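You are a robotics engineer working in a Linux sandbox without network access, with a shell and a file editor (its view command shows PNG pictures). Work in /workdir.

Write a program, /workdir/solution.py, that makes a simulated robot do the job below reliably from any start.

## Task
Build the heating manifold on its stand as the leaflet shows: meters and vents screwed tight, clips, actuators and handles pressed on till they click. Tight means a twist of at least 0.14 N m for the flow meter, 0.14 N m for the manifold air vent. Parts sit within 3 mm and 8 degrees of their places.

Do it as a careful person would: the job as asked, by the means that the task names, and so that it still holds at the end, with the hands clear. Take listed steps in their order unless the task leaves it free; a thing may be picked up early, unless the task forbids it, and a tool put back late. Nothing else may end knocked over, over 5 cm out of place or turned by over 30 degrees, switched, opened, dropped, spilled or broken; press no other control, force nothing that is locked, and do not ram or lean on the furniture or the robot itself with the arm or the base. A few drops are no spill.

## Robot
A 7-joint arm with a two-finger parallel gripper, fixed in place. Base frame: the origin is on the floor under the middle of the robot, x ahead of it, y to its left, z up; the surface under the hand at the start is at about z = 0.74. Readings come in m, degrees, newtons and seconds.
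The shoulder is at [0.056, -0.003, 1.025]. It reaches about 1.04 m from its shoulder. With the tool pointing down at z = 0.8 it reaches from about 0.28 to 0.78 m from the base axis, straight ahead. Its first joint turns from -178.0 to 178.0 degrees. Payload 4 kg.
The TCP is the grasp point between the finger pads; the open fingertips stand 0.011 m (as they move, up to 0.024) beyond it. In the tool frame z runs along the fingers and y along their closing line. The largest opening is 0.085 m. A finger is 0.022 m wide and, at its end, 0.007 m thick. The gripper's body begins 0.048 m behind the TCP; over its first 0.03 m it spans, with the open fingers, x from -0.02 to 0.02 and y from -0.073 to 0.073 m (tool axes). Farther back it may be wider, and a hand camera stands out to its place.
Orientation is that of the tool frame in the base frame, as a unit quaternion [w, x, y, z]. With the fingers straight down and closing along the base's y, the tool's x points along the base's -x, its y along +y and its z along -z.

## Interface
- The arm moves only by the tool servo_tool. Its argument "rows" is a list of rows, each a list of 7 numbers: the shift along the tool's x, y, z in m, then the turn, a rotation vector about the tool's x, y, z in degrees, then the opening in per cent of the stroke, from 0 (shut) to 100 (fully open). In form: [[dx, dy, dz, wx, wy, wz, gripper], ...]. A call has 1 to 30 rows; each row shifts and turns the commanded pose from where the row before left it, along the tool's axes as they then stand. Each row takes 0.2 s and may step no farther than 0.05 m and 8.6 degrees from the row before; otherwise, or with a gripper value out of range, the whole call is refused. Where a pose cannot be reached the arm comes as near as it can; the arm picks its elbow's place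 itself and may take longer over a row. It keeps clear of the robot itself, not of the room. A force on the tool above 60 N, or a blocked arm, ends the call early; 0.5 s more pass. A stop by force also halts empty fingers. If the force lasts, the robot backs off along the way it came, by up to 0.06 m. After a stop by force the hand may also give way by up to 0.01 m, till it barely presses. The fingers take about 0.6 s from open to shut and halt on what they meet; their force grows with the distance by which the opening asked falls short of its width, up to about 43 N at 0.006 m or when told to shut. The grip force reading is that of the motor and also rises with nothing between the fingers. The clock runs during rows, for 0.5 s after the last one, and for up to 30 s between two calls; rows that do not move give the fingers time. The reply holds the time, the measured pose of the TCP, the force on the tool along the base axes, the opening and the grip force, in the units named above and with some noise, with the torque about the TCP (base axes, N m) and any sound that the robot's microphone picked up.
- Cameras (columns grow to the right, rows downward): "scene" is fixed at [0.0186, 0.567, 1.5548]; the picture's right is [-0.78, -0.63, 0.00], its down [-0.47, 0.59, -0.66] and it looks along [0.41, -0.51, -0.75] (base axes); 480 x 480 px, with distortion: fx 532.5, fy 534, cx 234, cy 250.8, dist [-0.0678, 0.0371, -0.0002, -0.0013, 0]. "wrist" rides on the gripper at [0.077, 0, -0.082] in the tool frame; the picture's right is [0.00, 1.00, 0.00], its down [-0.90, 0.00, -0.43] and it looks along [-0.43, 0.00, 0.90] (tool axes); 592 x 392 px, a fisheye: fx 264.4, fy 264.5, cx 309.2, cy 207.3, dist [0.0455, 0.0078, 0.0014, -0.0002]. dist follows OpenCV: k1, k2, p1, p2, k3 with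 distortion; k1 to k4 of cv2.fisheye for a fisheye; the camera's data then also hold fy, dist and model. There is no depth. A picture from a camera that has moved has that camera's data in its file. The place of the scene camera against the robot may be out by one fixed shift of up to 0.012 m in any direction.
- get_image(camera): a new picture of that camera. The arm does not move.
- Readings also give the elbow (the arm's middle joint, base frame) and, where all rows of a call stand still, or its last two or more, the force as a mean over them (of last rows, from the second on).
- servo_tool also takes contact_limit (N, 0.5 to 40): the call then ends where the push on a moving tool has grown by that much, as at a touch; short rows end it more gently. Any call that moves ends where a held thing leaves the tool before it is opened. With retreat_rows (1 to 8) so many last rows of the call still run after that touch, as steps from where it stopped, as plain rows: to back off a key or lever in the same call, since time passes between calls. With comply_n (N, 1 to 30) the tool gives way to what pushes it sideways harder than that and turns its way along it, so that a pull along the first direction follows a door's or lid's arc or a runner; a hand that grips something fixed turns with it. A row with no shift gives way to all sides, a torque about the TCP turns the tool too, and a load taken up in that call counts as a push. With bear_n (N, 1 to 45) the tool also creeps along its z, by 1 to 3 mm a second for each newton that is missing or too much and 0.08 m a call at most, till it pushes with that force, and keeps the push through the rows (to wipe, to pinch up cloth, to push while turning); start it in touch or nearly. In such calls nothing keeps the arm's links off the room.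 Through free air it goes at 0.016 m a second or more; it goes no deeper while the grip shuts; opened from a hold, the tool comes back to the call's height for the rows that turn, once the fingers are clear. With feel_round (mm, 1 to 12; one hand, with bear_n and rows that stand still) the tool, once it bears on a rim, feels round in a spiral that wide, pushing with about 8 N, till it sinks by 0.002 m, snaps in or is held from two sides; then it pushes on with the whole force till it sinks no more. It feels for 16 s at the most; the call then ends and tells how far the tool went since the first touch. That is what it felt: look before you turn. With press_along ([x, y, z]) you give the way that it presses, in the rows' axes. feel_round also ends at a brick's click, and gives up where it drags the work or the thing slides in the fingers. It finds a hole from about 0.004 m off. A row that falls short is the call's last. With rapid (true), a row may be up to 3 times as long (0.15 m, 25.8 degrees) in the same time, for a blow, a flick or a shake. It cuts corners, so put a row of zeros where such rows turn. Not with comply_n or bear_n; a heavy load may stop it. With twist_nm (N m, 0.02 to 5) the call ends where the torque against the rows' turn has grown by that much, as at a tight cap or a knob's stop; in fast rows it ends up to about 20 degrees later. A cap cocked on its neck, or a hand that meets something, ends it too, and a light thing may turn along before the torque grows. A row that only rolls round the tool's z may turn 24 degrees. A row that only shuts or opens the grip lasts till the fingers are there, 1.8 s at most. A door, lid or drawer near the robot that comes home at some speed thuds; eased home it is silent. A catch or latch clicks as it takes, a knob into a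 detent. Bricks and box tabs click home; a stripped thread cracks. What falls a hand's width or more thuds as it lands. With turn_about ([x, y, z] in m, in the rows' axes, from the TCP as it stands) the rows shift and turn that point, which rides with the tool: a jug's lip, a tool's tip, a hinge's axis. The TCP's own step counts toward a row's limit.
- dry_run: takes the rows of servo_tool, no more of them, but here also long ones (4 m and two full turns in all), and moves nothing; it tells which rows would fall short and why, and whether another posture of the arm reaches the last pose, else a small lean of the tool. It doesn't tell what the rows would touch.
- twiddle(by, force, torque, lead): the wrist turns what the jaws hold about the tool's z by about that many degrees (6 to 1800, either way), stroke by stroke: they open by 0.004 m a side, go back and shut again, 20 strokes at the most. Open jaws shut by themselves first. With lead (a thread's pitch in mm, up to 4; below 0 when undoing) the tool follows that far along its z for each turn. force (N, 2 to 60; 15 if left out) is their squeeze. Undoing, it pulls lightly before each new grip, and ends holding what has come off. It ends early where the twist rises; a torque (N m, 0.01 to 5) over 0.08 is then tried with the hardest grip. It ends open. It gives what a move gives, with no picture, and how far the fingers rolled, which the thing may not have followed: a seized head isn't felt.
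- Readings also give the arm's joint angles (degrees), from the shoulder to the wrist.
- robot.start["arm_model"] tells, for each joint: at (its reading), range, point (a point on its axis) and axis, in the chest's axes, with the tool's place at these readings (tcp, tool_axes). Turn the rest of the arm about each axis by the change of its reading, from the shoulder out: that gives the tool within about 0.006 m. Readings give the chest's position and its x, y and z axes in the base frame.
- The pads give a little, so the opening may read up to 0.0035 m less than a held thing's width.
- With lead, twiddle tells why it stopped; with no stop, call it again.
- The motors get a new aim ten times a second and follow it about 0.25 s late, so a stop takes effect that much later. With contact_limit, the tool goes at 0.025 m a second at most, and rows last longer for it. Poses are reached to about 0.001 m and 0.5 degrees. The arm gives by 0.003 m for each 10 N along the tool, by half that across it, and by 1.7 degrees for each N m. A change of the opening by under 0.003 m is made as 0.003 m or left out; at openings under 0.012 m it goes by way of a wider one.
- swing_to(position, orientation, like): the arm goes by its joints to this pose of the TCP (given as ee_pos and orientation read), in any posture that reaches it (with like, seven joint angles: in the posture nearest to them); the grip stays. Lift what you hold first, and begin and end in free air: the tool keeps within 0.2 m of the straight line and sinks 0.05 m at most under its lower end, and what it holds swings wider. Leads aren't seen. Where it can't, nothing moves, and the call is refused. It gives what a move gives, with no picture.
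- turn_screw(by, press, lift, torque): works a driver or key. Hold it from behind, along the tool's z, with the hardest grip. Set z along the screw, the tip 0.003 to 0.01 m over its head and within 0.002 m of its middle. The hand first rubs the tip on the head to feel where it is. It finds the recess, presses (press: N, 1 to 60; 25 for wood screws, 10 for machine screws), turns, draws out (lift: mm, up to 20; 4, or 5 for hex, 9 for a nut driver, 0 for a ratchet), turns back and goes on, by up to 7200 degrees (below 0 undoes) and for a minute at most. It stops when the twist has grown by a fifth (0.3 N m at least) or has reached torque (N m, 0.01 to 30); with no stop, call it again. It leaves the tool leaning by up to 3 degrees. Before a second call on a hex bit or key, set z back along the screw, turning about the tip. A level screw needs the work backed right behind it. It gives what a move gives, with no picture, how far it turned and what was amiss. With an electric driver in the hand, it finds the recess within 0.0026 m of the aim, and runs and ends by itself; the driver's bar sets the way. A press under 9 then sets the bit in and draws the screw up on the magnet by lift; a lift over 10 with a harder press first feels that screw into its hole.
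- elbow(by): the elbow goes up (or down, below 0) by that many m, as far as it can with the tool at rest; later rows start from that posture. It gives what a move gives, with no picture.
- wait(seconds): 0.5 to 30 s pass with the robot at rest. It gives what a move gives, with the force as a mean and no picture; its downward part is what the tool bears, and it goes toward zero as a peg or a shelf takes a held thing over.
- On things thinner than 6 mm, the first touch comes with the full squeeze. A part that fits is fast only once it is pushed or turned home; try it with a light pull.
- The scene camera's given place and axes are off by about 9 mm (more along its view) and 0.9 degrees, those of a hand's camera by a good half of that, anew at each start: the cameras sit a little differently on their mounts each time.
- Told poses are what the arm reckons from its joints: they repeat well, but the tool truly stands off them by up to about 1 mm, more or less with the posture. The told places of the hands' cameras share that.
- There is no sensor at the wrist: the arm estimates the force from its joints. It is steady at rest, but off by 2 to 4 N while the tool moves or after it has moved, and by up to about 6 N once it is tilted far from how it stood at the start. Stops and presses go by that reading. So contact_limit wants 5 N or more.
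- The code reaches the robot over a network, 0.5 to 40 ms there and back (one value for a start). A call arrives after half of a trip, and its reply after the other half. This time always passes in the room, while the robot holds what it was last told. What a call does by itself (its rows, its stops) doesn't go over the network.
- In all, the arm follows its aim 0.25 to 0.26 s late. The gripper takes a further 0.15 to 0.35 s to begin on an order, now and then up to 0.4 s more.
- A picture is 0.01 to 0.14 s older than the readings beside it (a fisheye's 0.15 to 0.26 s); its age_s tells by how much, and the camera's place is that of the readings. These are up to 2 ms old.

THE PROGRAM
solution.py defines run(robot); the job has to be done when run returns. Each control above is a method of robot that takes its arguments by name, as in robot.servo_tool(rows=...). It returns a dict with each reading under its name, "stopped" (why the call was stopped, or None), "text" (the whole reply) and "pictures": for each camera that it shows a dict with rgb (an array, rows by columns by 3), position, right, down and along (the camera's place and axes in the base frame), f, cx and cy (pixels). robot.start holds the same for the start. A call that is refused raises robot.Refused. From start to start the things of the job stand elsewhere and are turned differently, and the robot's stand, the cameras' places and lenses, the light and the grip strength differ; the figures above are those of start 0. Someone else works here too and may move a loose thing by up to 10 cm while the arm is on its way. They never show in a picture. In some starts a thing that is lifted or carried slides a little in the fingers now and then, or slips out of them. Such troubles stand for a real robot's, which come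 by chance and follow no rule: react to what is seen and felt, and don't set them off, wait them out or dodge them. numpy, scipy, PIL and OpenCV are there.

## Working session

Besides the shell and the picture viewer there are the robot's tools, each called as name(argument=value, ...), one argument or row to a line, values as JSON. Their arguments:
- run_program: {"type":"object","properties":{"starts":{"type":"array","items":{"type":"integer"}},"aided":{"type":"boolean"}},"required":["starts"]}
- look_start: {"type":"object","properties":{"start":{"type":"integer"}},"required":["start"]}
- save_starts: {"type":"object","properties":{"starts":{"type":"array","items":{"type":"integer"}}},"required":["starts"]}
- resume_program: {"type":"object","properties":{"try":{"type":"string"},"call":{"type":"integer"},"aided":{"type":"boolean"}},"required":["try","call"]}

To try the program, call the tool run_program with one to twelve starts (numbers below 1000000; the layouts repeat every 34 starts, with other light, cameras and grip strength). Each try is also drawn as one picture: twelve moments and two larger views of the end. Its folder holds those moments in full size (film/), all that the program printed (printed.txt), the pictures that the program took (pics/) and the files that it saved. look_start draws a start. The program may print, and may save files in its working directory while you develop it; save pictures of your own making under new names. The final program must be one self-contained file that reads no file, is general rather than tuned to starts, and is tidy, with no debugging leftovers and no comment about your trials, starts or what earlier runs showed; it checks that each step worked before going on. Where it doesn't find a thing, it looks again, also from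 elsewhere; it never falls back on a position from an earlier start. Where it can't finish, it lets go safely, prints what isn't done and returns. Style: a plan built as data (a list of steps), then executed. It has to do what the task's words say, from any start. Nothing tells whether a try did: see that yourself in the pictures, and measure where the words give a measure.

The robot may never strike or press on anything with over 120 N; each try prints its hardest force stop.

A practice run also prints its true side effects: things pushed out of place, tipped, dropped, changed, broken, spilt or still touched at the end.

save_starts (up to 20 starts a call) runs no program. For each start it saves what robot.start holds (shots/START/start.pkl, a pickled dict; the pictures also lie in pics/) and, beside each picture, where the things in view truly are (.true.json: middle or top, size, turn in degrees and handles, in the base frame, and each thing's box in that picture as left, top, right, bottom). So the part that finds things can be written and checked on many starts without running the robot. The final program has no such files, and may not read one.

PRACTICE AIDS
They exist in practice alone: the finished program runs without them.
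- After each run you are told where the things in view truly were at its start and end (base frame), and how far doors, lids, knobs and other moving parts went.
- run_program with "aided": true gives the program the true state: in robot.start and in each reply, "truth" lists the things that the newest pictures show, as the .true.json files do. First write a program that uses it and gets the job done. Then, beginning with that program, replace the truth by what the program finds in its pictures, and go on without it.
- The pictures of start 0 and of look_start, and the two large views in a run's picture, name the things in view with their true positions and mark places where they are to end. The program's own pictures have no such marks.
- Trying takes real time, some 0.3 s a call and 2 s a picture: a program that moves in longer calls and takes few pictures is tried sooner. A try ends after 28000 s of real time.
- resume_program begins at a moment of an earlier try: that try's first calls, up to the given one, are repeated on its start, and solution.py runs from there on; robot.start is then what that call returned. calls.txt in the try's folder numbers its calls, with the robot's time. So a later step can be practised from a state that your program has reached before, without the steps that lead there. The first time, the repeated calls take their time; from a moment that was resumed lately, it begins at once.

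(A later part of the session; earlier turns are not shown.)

```bash
cd /workdir && wc -l src/* dev/* && cat src/a_geom.py
```

```text
   211 src/a_geom.py
   144 src/b_parts.py
   196 src/c_vision.py
   290 src/d_arm.py
   146 src/e_plan.py
   239 src/f_find.py
   136 dev/arm0.py
    71 dev/ba.py
    45 dev/base.py
    41 dev/d1.py
    47 dev/d2.py
    17 dev/d3.py
    19 dev/data.py
    62 dev/dims.py
    11 dev/e1.py
    37 dev/e2.py
    18 dev/e3.py
    38 dev/e4.py
    12 dev/e5.py
    10 dev/e6.py
    24 dev/e7.py
     2 dev/lg.sh
     4 dev/lib.py
     2 dev/mk.sh
    62 dev/motion.py
    26 dev/proxy.py
     9 dev/s1.py
    16 dev/s2.py
    14 dev/sh.py
     8 dev/t1.py
    18 dev/t2.py
    33 dev/t3.py
    16 dev/t4.py
    21 dev/t5.py
    13 dev/t6.py
    19 dev/t7.py
    16 dev/t8.py
    29 dev/tools.py
    47 dev/x0.py
     6 dev/x1.py
    11 dev/x2.py
  2186 total
import functools
import itertools
from dataclasses import dataclass

import cv2
import numpy as np
from scipy.spatial.transform import Rotation

MM = 0.001
X, Y, Z = np.eye(3)
BENCH = 0.74


# ---------------------------------------------------------------- poses

def unit(v):
    v = np.asarray(v, float)
    return v / (np.linalg.norm(v, axis=-1, keepdims=True) + 1e-12)


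def pose(position=(0, 0, 0), axes=np.eye(3)):
    T = np.eye(4)
    T[:3, :3], T[:3, 3] = axes, position
    return T


def shift(x=0.0, y=0.0, z=0.0):
    return pose((x, y, z))


def at(x=0.0, y=0.0, z=0.0):
    """A shift given in mm."""
    return shift(x * MM, y * MM, z * MM)


def turn(axis, degrees):
    return pose(axes=Rotation.from_rotvec(unit(axis) * np.radians(degrees)).as_matrix())


def inverse(T):
    return pose(-T[:3, :3].T @ T[:3, 3], T[:3, :3].T)


def apply(T, points):
    return np.asarray(points) @ T[:3, :3].T + T[:3, 3]


def nudged(T, twist, about):
    """T shifted by twist[:3] and turned by twist[3:] (radians) about a point."""
    R = Rotation.from_rotvec(twist[3:]).as_matrix()
    return pose(about + twist[:3] - R @ about, R) @ T


def angle(a, b):
    return float(np.degrees(np.arccos(np.clip(unit(a) @ unit(b), -1, 1))))


def heading(v):
    return float(np.degrees(np.arctan2(v[1], v[0])))


def wrap(degrees):
    return (degrees + 180) % 360 - 180


def ramp(x, low, high):
    return np.clip((x - low) / (high - low), 0, 1)


# ---------------------------------------------------------------- shapes

# How a material looks against the bench: two chroma values, (R-B)/sum and (R-G)/sum, and the log of its lightness;
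# then the spread of its saturation, of its hue and of its lightness.
MATERIALS = {
    "bench": (0, 0, -0.06, 0.013, 0.005, 0.15),
    "steel": (0.02, 0.011, -0.22, 0.055, 0.009, 0.4),
    "white": (0.005, 0.002, 0.48, 0.02, 0.005, 0.27),
    "paper": (0.02, 0.005, 0.55, 0.025, 0.006, 0.28),
    "grey": (0.001, 0.003, -0.15, 0.018, 0.005, 0.34),
    "shade": (0.008, 0.004, -0.4, 0.018, 0.005, 0.22),
    "black": (0.011, 0.006, -0.85, 0.018, 0.005, 0.4),
    "red": (0.3, 0.285, -0.36, 0.14, 0.012, 0.27),
    "blue": (-0.23, -0.06, -0.28, 0.1, 0.012, 0.25),
    "wood": (0.18, 0.083, -0.04, 0.034, 0.007, 0.28),
    "brass": (0.23, 0.076, -0.3, 0.09, 0.014, 0.42),
    "hole": (0.22, 0.09, -0.85, 0.1, 0.014, 0.5),
    "vague": (np.nan,) * 6,
}
MATERIAL_INDEX = {name: i for i, name in enumerate(MATERIALS)}
MATERIAL_LOOKS = np.array(list(MATERIALS.values()))
VAGUE = MATERIAL_INDEX["vague"]


class Solid:
    """A convex prism or frustum, given in mm: an outline swept from low to high along an axis."""

    def __init__(self, material, outline, low, high, axis="z", taper=1.0):
        outline = np.array(outline, float)
        n, middle = len(outline), outline.mean(0)
        ends = [np.c_[outline, np.full(n, low)], np.c_[middle + (outline - middle) * taper, np.full(n, high)]]
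        self.material = MATERIAL_INDEX[material]
        self.corners = v = np.vstack(ends)[:, {"x": [2, 0, 1], "y": [0, 2, 1], "z": [0, 1, 2]}[axis]] * MM
        i = np.arange(n)
        j = (i + 1) % n
        along = np.eye(3)["xyz".index(axis)]
        normals = unit(np.vstack([np.cross(v[j] - v[i], v[i + n] - v[i]), along, along]))
        anchors = v[np.r_[i, 0, n]]
        self.normals = normals * np.sign(((anchors - v.mean(0)) * normals).sum(1))[:, None]
        self.offsets = (self.normals * anchors).sum(1)
        self.edges = v[np.r_[np.c_[i, j], np.c_[i + n, j + n], np.c_[j, j + n]]]
        self.sides = self.normals[np.r_[np.c_[i, i * 0 + n], np.c_[i, i * 0 + n + 1], np.c_[i, j]]]
        self.centre = v.mean(0)
        self.radius = np.linalg.norm(v - self.centre, axis=1).max()


def box(material, x, y, z):
    """Each extent is (low, high), or one number for a half width about zero."""
    (x0, x1), (y0, y1), (z0, z1) = [(-e, e) if np.isscalar(e) else sorted(e) for e in (x, y, z)]
    return Solid(material, [(x0, y0), (x1, y0), (x1, y1), (x0, y1)], z0, z1)


def rod(material, diameter, low, high, at=(0, 0), axis="z", sides=24, spin=0, taper=1.0):
    """A cylinder, or with six sides a hexagon whose diameter is across the flats."""
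    flat = np.cos(np.pi / sides)
    radius = diameter / 2 / (flat if sides == 6 else (1 + flat) / 2)
    a = np.arange(sides) * 2 * np.pi / sides + np.radians(spin)
    return Solid(material, np.c_[np.cos(a), np.sin(a)] * radius + at, low, high, axis, taper)


class Shape:
    """A union of convex solids."""

    def __init__(self, solids):
        self.solids = solids
        self.corners = np.vstack([s.corners for s in solids])
        self.edges = np.vstack([s.edges for s in solids])
        self.sides = np.vstack([s.sides for s in solids])
        self.sharp = (self.sides[:, 0] * self.sides[:, 1]).sum(1) < 0.9
        self.centre = (self.corners.min(0) + self.corners.max(0)) / 2
        self.radius = np.linalg.norm(self.corners - self.centre, axis=1).max()

    def outside(self, points):
        """How far each point is outside the shape, at least."""
        return np.min([(points @ s.normals.T - s.offsets).max(-1) for s in self.solids], 0)

    @functools.lru_cache(None)
    def skin(self, spacing_mm):
        """Points all over the surface, the sharp edges among them."""
        spacing, found = spacing_mm * MM, []
        for s in self.solids:
            found += [np.linspace(a, b, int(np.linalg.norm(b - a) / spacing) + 2) for a, b in s.edges]
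        for s in self.solids:
            sides = [np.linspace(a, b, int((b - a) / spacing) + 2) for a, b in zip(s.corners.min(0), s.corners.max(0))]
            grid = np.stack(np.meshgrid(*sides), -1).reshape(-1, 3)
            height = grid @ s.normals.T - s.offsets
            near = (height.max(1) < 1e-6) & (height.max(1) > -spacing * 0.7)
            found.append(grid[near] - s.normals[height[near].argmax(1)] * height[near].max(1, keepdims=True))
        points = np.vstack(found)
        points = points[self.outside(points) > -0.5 * MM]
        return points[np.unique(np.floor(points / spacing * 1.4 + 0.01), axis=0, return_index=True)[1]]

    def facets(self):
        """Points spread evenly over the surface, with normals and materials; rare materials have longer normals."""
        rng, found = np.random.default_rng(0), []
        for way in unit(np.array([v for v in itertools.product((-1, 0, 1), repeat=3) if any(v)])):
            origin = self.centre + way * self.radius * 30
            across = np.linalg.svd(way[None])[2][1:]
            rays = unit(self.centre + rng.uniform(-1, 1, (600, 2)) @ across * self.radius - origin)
            depth, material, normal = self.cast(origin, rays)
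            k = np.isfinite(depth) & (material != VAGUE)
            found.append(np.c_[origin + rays[k] * depth[k, None], normal[k], material[k]])
        found = rng.permutation(np.vstack(found))[:6000]
        chosen, far = [], np.full(len(found), np.inf)
        for _ in range(int(150 + 1500 * self.radius)):
            chosen.append(found[far.argmax()])
            far = np.minimum(far, np.linalg.norm((found - chosen[-1])[:, :6] * np.repeat([1, 2 * MM], 3), axis=1))
        chosen = np.array(chosen, np.float32)
        material = chosen[:, 6].astype(int)
        weight = np.float32(np.maximum(np.bincount(material) / len(chosen), 0.06)[material, None] ** -0.5)
        return chosen[:, :3], chosen[:, 3:6] * weight * 4 / weight.sum(), material

    def ridges(self):
        """Points spread along the outer edges: places, directions, the normals on both sides, and sharpness."""
        length = np.linalg.norm(self.edges[:, 1] - self.edges[:, 0], axis=1)
        length *= np.concatenate([np.full(len(s.edges), s.material != VAGUE) for s in self.solids])
        marks = (np.arange(900) + 0.5) / 900 * length.sum()
        k = np.searchsorted(np.cumsum(length), marks)
        along = self.edges[k, 1] - self.edges[k, 0]
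        points = self.edges[k, 1] - along * ((np.cumsum(length)[k] - marks) / length[k])[:, None]
        outer = np.all([self.outside(points + (self.sides[k, i] - 0.3 * self.sides[k, 1 - i]) * 0.5 * MM) > 0 for i in (0, 1)], 0)
        keep = np.nonzero(outer)[0]
        keep = keep[::int(self.sharp[k[keep]].sum() / (120 + 1000 * self.radius)) + 1]
        return np.float32(points[keep]), np.float32(unit(along[keep])), np.float32(self.sides[k[keep]]), self.sharp[k[keep]]

    def cast(self, origin, rays):
        """Distance along each unit ray to the first solid (inf: none), its material and its normal there."""
        depth, material, normal = np.full(len(rays), np.inf), np.zeros(len(rays), int), np.zeros_like(rays)
        for s in self.solids:
            to = s.centre - origin
            k = np.nonzero(to @ to - np.maximum(rays @ to, 0) ** 2 < s.radius ** 2)[0]
            if len(k):
                slope = rays[k] @ s.normals.T + 1e-12
                t = (s.offsets - s.normals @ origin) / slope
                entries = np.where(slope < 0, t, 0)
                enter = entries.max(1)
                first = (enter < np.where(slope > 0, t, np.inf).min(1)) & (enter < depth[k])
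                k = k[first]
                depth[k], material[k], normal[k] = enter[first], s.material, s.normals[entries[first].argmax(1)]
        return depth, material, normal
```

```bash
cd /workdir && cat src/b_parts.py src/c_vision.py
```

```text
# ---------------------------------------------------------------- the things of the job (mm, z up when fitted)

SADDLE_X, BAR_Y, BAR_Z = 88, {"red": 45, "blue": -45}, {"red": 122, "blue": 67}
PORTS_X, VENT_X, STEM_X, PORT_Z = (-50, 0, 50), 128, -132, 28


def stand_shape():
    solids = [box("wood", 124.4, 84.4, (0, 10))]
    for x in (-SADDLE_X, SADDLE_X):
        solids.append(box("steel", (x - 14.7, x + 14.7), 79.5, (10, 12)))
        for colour, y in BAR_Y.items():
            seat = BAR_Z[colour] - 16
            solids.append(box("steel", (x - 7.7, x + 7.7), (y - 26, y + 26), (10, seat)))
            solids.append(box(colour, (x - 7.9, x + 7.9), (y - 26.2, y + 26.2), (seat - 18.8, seat - 8.5)))
            solids += [box("vague", (x - 8, x + 8), (y + k * 15.5, y + k * 22), (seat, seat + 24)) for k in (1, -1)]
    return Shape(solids)


def bar_shape(colour):
    solids = [box("steel", (-100, 101), 15.6, 15.6), box(colour, 70, 15.8, (-6.3, 3.7)), box("brass", (101, 145), 14.2, 14.2),
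              rod("brass", 31, -149, -112, axis="x"), rod("brass", 17.8, 0, 23, (STEM_X, 0)),
              box("brass", (STEM_X - 4, STEM_X + 4), 2.7, (23, 33))]
    solids += [rod("brass", 32, x, x + 11, axis="x", sides=6, spin=30) for x in (-159, -111)]
    solids += [box(colour, (x - 1.2, x + 1.2), 19.6, (-18, 18.9)) for x in (-98, -78, 78, 98)]
    solids += [rod("vague", 20, -40, -15, (x, 0), sides=12) for x in PORTS_X]
    for x in PORTS_X + (VENT_X,):
        if colour == "red" or x == VENT_X:
            solids += [rod("brass", 24.3, 0, PORT_Z, (x, 0)), rod("hole", 12.5, 20, PORT_Z + 0.05, (x, 0))]
        else:
            solids += [rod("brass", 31.5, 0, 19.7, (x, 0)), rod("grey", 23.4, 0, PORT_Z, (x, 0))]
    return Shape(solids)


def cradle_shape():
    blocks = [box("wood", (k * 81.3, k * 95), 24.4, (0, 30.5)) for k in (1, -1)]
    lugs = [box("wood", (k * 81.3, k * 95), (j * 18, j * 24.4), (0, 38)) for k in (1, -1) for j in (1, -1)]
    return Shape([box("wood", 99, 24.4, (0, 5.5))] + blocks + lugs)


def holder_shape(holes):
    return Shape([box("wood", holes[-1] + 25.8, 14.1, (0, 16))] + [rod("hole", 13.7, 1, 16.05, (x, 0)) for x in holes])


def leaflet_shape():
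    return Shape([Solid("paper", [(0, 0), (2, 0), (147, 267), (145, 267)], -210, 210, "x")])


def clip_shape():
    bridge = [(-25.5, 26), (25.5, 26), (25.5, 33), (22.5, 36), (-22.5, 36), (-25.5, 33)]
    legs = [[(k * 25.5, 0), (k * 25.5, 26), (k * 21.5, 26), (k * 21.5, 5), (k * 24.5, 0)] for k in (1, -1)]
    return Shape([Solid("black", side, -8, 8, "y") for side in [bridge] + legs])


def handle_shape(colour):
    wings = [[(k * 9, 3), (k * 14, 3), (k * 25, 12), (k * 25, 21), (k * 13, 21), (k * 9, 16)] for k in (1, -1)]
    return Shape([box(colour, 9, 7.6, (0, 16))] + [Solid(colour, wing, -3, 3, "y") for wing in wings])


def meter_shape():
    return Shape([rod("brass", 11.2, 0, 12), rod("brass", 23.8, 12, 24, sides=6), rod("white", 14.4, 24, 62),
                  rod("white", 14.4, 62, 64, taper=0.7), rod("red", 14.6, 40, 45)])


def ring_shape():
    return Shape([rod("red", 24.7, 0, 13.7), rod("vague", 17, -0.05, 13.75)])


def vent_shape():
    return Shape([rod("brass", 11.3, 0, 12), rod("brass", 22, 12, 18), rod("brass", 24.5, 18, 20, taper=1.16),
                  rod("brass", 28.4, 20, 49), rod("brass", 28.4, 49, 51.5, taper=0.82), rod("black", 9, 51.5, 58)])


def actuator_shape():
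    return Shape([rod("grey", 40, 0, 11.5, sides=32), rod("white", 40.1, 11.5, 47, sides=32),
                  rod("white", 40.1, 47, 50, sides=32, taper=0.85), rod("blue", 15, 49, 50.1), rod("vague", 25, -0.05, 1)])


UPRIGHT, LYING, UPSIDE_DOWN = np.eye(4), turn(X, 90), turn(X, 180)


@dataclass(eq=False)
class Kind:
    name: str
    shape: Shape
    colours: tuple = ()                 # the materials by which it catches the eye
    plain: float = 1                    # how plainly it shows in a clear picture
    count: int = 1
    spins: int = 1                      # in how many turns about its z it is the same
    rests: tuple = (UPRIGHT,)           # the ways in which it lies on a level top; it is put down in the first
    grips: tuple = ()                   # closing axis, grip point (mm) and width (mm), the surest first

    @property
    def stands(self):
        return self.rests[0] is UPRIGHT

    def resting(self, rest, place, yaw=0.0):
        """Its pose with its middle over a place on a level top."""
        corners = apply(rest, self.shape.corners)
        return pose(place) @ turn(Z, yaw) @ pose(-np.r_[apply(rest, self.shape.centre)[:2], corners[:, 2].min()]) @ rest


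def across(width, heights, axis=X):
    return tuple((axis, (0, 0, z), width) for z in heights)


BARE_BENCH = Shape([box("bench", 620, (-260, 170), 20)])
STAND = Kind("stand", stand_shape(), ("wood",))
LEAFLET = Kind("leaflet", leaflet_shape(), ("paper",), 0.8)
LEAFLET_ROOM = Kind("leaflet", Shape([Solid("vague", [(-6, 0), (220, 0), (165, 275), (143, 275)], -215, 215, "x")]))
CRADLE = Kind("cradle", cradle_shape(), ("wood",), 0.4, 2, 2)
HOLDERS = [Kind("holder", holder_shape(holes), ("wood",), 2.4, 1, 2) for holes in ((-60, 0, 60), (-30, 30))]
BARS = {colour: Kind(name, bar_shape(colour), (colour, "brass"), 0.7,
                     grips=tuple((Y, (x - 12, 0, 2), 32) for x in (0, -8, 8, -16, 16, -26, 26)))
        for colour, name in (("blue", "return bar"), ("red", "flow bar"))}
HANDLES = {colour: Kind(colour + " handle", handle_shape(colour), (colour,), 1.6, 1, 2, (UPRIGHT, LYING, UPSIDE_DOWN),
                        across(50, [16]) + across(15.5, [9], Y)) for colour in BARS}
CLIP = Kind("saddle clip", clip_shape(), ("black",), 1.1, 4, 2, (UPRIGHT, LYING, UPSIDE_DOWN, turn(Y, 90)),
            across(51, [27, 21]) + across(16, [31], Y) + across(10, [31], Z))
METER = Kind("flow meter", meter_shape(), ("brass", "white"), 0.65, 3, 24, (turn(X, 97), turn(X, 84), UPRIGHT),
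             across(14.4, [40, 46, 52]) + across(64, [32], Z))
RING = Kind("lock ring", ring_shape(), ("red",), 2.5, 3, 24, (UPRIGHT, LYING), across(25, [7]) + across(14, [7], Z))
VENT = Kind("air vent", vent_shape(), ("brass",), 1.1, 2, 24, (LYING, UPRIGHT),
            across(28.4, [36, 42, 30]) + across(58, [29], Z))
ACTUATOR = Kind("actuator", actuator_shape(), ("white",), 1.0, 3, 24, (UPRIGHT, LYING, UPSIDE_DOWN),
                across(40, [30, 37, 23]) + across(50, [25], Z))
FITTINGS = [HOLDERS[0], CRADLE, HOLDERS[1]]
SMALL_PARTS = [ACTUATOR, VENT, METER, *HANDLES.values(), RING, CLIP]


@dataclass(eq=False)
class Thing:
    kind: Kind
    T: np.ndarray
    loose: bool = True

    @property
    def body(self):
        return self.kind.shape, self.T

    @property
    def centre(self):
        return apply(self.T, self.kind.shape.centre)


# ---------------------------------------------------------------- pictures

def chroma(rgb):
    total = rgb.sum(-1) + 30.0
    return np.stack([(rgb[..., 0] - rgb[..., 2]) / total, (rgb[..., 0] - rgb[..., 1]) / total], -1)


CAMERA = pose((0.077, 0, -0.082), np.c_[Y, unit((-0.9024, 0, -0.4308)), unit((-0.4308, 0, 0.9024))])


class View:
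    """A picture of the hand's camera, taken with the TCP at a given place and the fingers at a given width."""

    def __init__(self, picture, tcp, width, mount):
        self.rgb = picture["rgb"].astype(np.float32)
        self.focal = np.array([picture["f"], picture["fy"]])
        self.middle, self.lens = np.array([picture["cx"], picture["cy"]]), picture["dist"]
        axes = Rotation.from_matrix(np.array([picture["right"], picture["down"], picture["along"]]).T).as_matrix()
        self.tool, self.width = pose(tcp, axes @ CAMERA[:3, :3].T), width
        self.set_mount(mount)

    def set_mount(self, mount):
        """mount: the camera's true pose in the tool frame."""
        self.T = self.tool @ mount
        self.eye = self.T[:3, 3]

    def spread(self, r2):
        k = self.lens
        return 1 + r2 * (k[0] + r2 * (k[1] + r2 * (k[2] + r2 * k[3])))

    def project(self, points):
        eye, axes, focal, middle = (a.astype(points.dtype) for a in (self.eye, self.T[:3, :3], self.focal, self.middle))
        c = (points - eye) @ axes
        r = np.hypot(c[..., 0], c[..., 1]) + 1e-12
        t = np.arctan2(r, c[..., 2])
        return c[..., :2] * (t * self.spread(t * t) / r)[..., None] * focal + middle

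    def rays(self, pixels):
        xy = (pixels - self.middle) / self.focal
        t = r = np.linalg.norm(xy, axis=-1, keepdims=True) + 1e-12
        for _ in range(8):
            t = r / self.spread(t * t)
        return np.concatenate([xy / r * np.sin(t), np.cos(t)], -1) @ self.T[:3, :3].T

    def shows(self, pixels, margin=2):
        inside = ((pixels > margin) & (pixels < np.array(self.rgb.shape[1::-1]) - 1 - margin)).all(-1)
        return inside & (np.linalg.norm((pixels - self.middle) / self.focal, axis=-1) < 1.1)


def sample(image, pixels):
    flat = np.ascontiguousarray(pixels, np.float32).reshape(-1, 2)
    count = len(flat)
    flat = np.resize(flat, (count // 1024 + 1, 1024, 2))
    values = cv2.remap(image, flat, None, cv2.INTER_LINEAR, borderMode=cv2.BORDER_REPLICATE)
    return values.reshape((-1,) + image.shape[2:])[:count].reshape(pixels.shape[:-1] + image.shape[2:])


def first_hits(view, rays, bodies):
    """Depth, material, surface normal and index of the first of the bodies (shape, pose) that each ray meets."""
    depth, material, which = np.full(len(rays), np.inf), np.zeros(len(rays), int), np.full(len(rays), -1)
    facet = np.zeros_like(rays)
    for i, (shape, T) in enumerate(bodies):
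        to = apply(T, shape.centre) - view.eye
        k = np.nonzero(to @ to - np.maximum(rays @ to, 0) ** 2 < shape.radius ** 2)[0]
        if len(k):
            d, m, n = shape.cast(apply(inverse(T), view.eye), rays[k] @ T[:3, :3])
            nearer = d < depth[k]
            k = k[nearer]
            depth[k], material[k], facet[k], which[k] = d[nearer], m[nearer], n[nearer] @ T[:3, :3].T, i
    return depth, material, facet, which


# ---------------------------------------------------------------- fitting shapes to the edges in pictures

STEP = 0.5


def outline(shape, T, view, others=(), spacing=2.5):
    """Visible points on the shape's edges: places, pixels, normals, and how the look changes across them."""
    eye = apply(inverse(T), view.eye)
    facing = np.einsum("esk,ek->es", shape.sides, eye - shape.edges.mean(1)) > 0
    rim = np.nonzero(facing[:, 0] != facing[:, 1])[0]
    chosen = np.r_[rim, np.nonzero(facing.all(1) & shape.sharp)[0]]
    ends = apply(T, shape.edges[chosen])
    length = np.linalg.norm(np.diff(view.project(ends), axis=1)[:, 0], axis=1).clip(1e-6, 600)
    total = np.cumsum(length)
    marks = np.arange(spacing / 2, total[-1], spacing)
    k = np.searchsorted(total, marks)
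    along = ends[k, 1] - ends[k, 0]
    points = ends[k, 1] - along * ((total[k] - marks) / length[k])[:, None]
    pixels = view.project(points)
    normals = unit(view.project(points + unit(along) * 1e-4) - pixels)[:, ::-1] * [1, -1]
    keep = view.shows(pixels, 4)
    points, pixels, normals, edge = points[keep], pixels[keep], normals[keep], chosen[k][keep]
    rays = view.rays(np.vstack([pixels + 0.4 * normals, pixels - 0.4 * normals]))
    depth, material, facet, which = (np.stack(np.split(a, 2)) for a in first_hits(view, rays, [(shape, T), *others]))
    distance = np.linalg.norm(points - view.eye, axis=1)
    looks = MATERIAL_LOOKS[material]
    change = (looks[0] - looks[1])[:, :3]
    change[:, 2] *= np.abs(change[:, 2]) > np.hypot(*looks[..., 5])
    coloured = np.hypot(change[:, 0], change[:, 1]) > 0.13
    keep = (depth > distance * 0.975).all(0) & ((depth < distance * 1.04) & (which == 0)).any(0)
    rise = (facet[0] * facet[1]).sum(1) < 0.9
    keep &= ~np.isnan(change[:, 0]) & (coloured | (change[:, 2] != 0) | rise)
    change[coloured, 2], change[~coloured, :2] = 0, 0
    return points[keep], pixels[keep], normals[keep], unit(np.nan_to_num(change[keep])), edge[keep]


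def edge_profiles(view, pixels, normals, change, reach):
    """How well the expected edge shows at each half pixel along the normals; only the peaks are kept."""
    half = int(reach / STEP)
    steps = np.arange(-half - 6, half + 7) * STEP
    line = pixels[:, None] + steps[:, None] * normals[:, None]
    across = normals[:, None, ::-1] * [1, -1]
    rgb = sum(sample(view.rgb, line + k * across) for k in (-1, 0, 1)) / 3

    def at(k):
        return rgb[:, 6 + k:len(steps) - 6 + k]

    slope = (at(1) + at(2) - at(-1) - at(-2)) / 2
    grey = slope.mean(-1)
    strength = np.sqrt(grey ** 2 + 3 * ((slope - grey[..., None]) ** 2).mean(-1))
    ahead, behind = (at(2) + at(3) + at(4)) / 3, (at(-2) + at(-3) + at(-4)) / 3
    tint = np.einsum("nkc,nc->nk", chroma(ahead) - chroma(behind), change[:, :2])
    light = np.log((ahead.sum(-1) + 30) / (behind.sum(-1) + 30)) * change[:, 2:]
    uncoloured = ~change[:, :2].any(1, keepdims=True)
    strength = strength * np.maximum(ramp(tint, 0.02, 0.14) + ramp(light, 0.02, 0.2), 0.5 * uncoloured)
    left, mid, right = strength[:, :-2], strength[:, 1:-1], strength[:, 2:]
    peak = (mid > left) & (mid >= right)
    offset = steps[7:-7] + STEP * np.where(peak, (right - left) / (2 * (2 * mid - left - right) + 1e-6), 0)
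    score = peak * mid ** 2 / (mid ** 2 + 12.0 ** 2) * np.sqrt(mid / (mid.max(1, keepdims=True) + 1e-6))
    best = np.argsort(-score, axis=1)[:, :4]
    return np.take_along_axis(offset, best, 1), np.take_along_axis(score, best, 1)


def observe(shape, T, view, others, reach):
    """Edge points, the pixels that each moves across its edge per metre, and where edges show near it."""
    points, pixels, normals, change, edge = outline(shape, T, view, others)
    gain = np.stack([((view.project(points + e * 1e-4) - pixels) * normals).sum(1) / 1e-4 for e in np.eye(3)], 1)
    return (points, gain, *edge_profiles(view, pixels, normals, change, reach), edge)


def agree(J, offsets, scores, stiffness, start, blur):
    """The parameters that bring most points onto edges, by annealed least squares; stiffness pulls them to start."""
    x = np.zeros(J.shape[1])
    for sigma in np.geomspace(blur, 0.6, 7):
        for _ in range(2):
            miss = offsets - (J @ x)[:, None]
            w = scores * np.exp(-0.5 * (miss / sigma) ** 2)
            w /= (w.sum(1, keepdims=True) + 0.2) * max(sigma, 1.0) ** 2
            H = J.T @ (J * w.sum(1)[:, None]) + np.diag(stiffness)
            x = x + np.linalg.solve(H, J.T @ (w * miss).sum(1) + stiffness * (start - x))
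    support = (scores * np.exp(-0.5 * ((offsets - (J @ x)[:, None]) / 0.9) ** 2)).max(1)
    return x, support


def fit(shape, T, views, sigma, others=lambda view: (), reaches=(6, 3), axes=np.eye(3)):
    """Refine a pose on the edges in the views. sigma: how unsure it is along (mm) and about (degrees) the axes.

    Returns the pose and the share of the outline that lies on edges."""
    stiffness = 1 / np.r_[np.array(sigma[:3]) * MM, np.radians(sigma[3:])].clip(1e-7) ** 2
    gone, support = np.zeros(6), np.zeros(1)
    for reach in reaches:
        centre = apply(T, shape.centre)
        points, gain, offsets, scores, _ = (np.concatenate(a) for a in zip(
            *[observe(shape, T, view, others(view), reach) for view in views]))
        if len(points) < 20:
            return T, 0.0
        J = np.c_[gain @ axes, np.cross(points - centre, gain) @ axes]
        x, support = agree(J, offsets, scores, stiffness, -gone, reach / 2)
        T, gone = nudged(T, np.r_[axes @ x[:3], axes @ x[3:]], centre), gone + x
    return T, float(support.mean())


def calibrate(things, views, mount):
    """Fit the camera's pose on the hand, together with the poses of things on the bench, to the edges in the views."""
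    sigma = np.r_[[8 * MM] * 3, [0.015] * 3, np.tile([0.02, 0.02, 1e-4, 1e-3, 1e-3, 0.1], len(things))]
    gone = np.zeros(len(sigma))
    for reach in (10, 8, 5, 3, 3):
        found = []
        for (k, thing), view in itertools.product(enumerate(things), views):
            others = [(shape, view.tool) for shape in hand_in_view(round(view.width / MM))]
            points, gain, offsets, scores, _ = observe(*thing.body, view, others, reach)
            J = np.zeros((len(points), len(sigma)))
            J[:, :6] = -np.c_[gain @ view.T[:3, :3], np.cross(points - view.eye, gain) @ view.T[:3, :3]]
            J[:, 6 + 6 * k:12 + 6 * k] = np.c_[gain, np.cross(points - thing.T[:3, 3], gain)]
            found.append((J, offsets, scores))
        x, support = agree(*(np.concatenate(a) for a in zip(*found)), 20 / sigma ** 2, -gone, reach / 2)
        mount, gone = mount @ nudged(np.eye(4), x[:6], np.zeros(3)), gone + x
        for k, thing in enumerate(things):
            thing.T = nudged(thing.T, x[6 + 6 * k:12 + 6 * k], thing.T[:3, 3])
        for view in views:
            view.set_mount(mount)
    return mount, float(support.mean())
```

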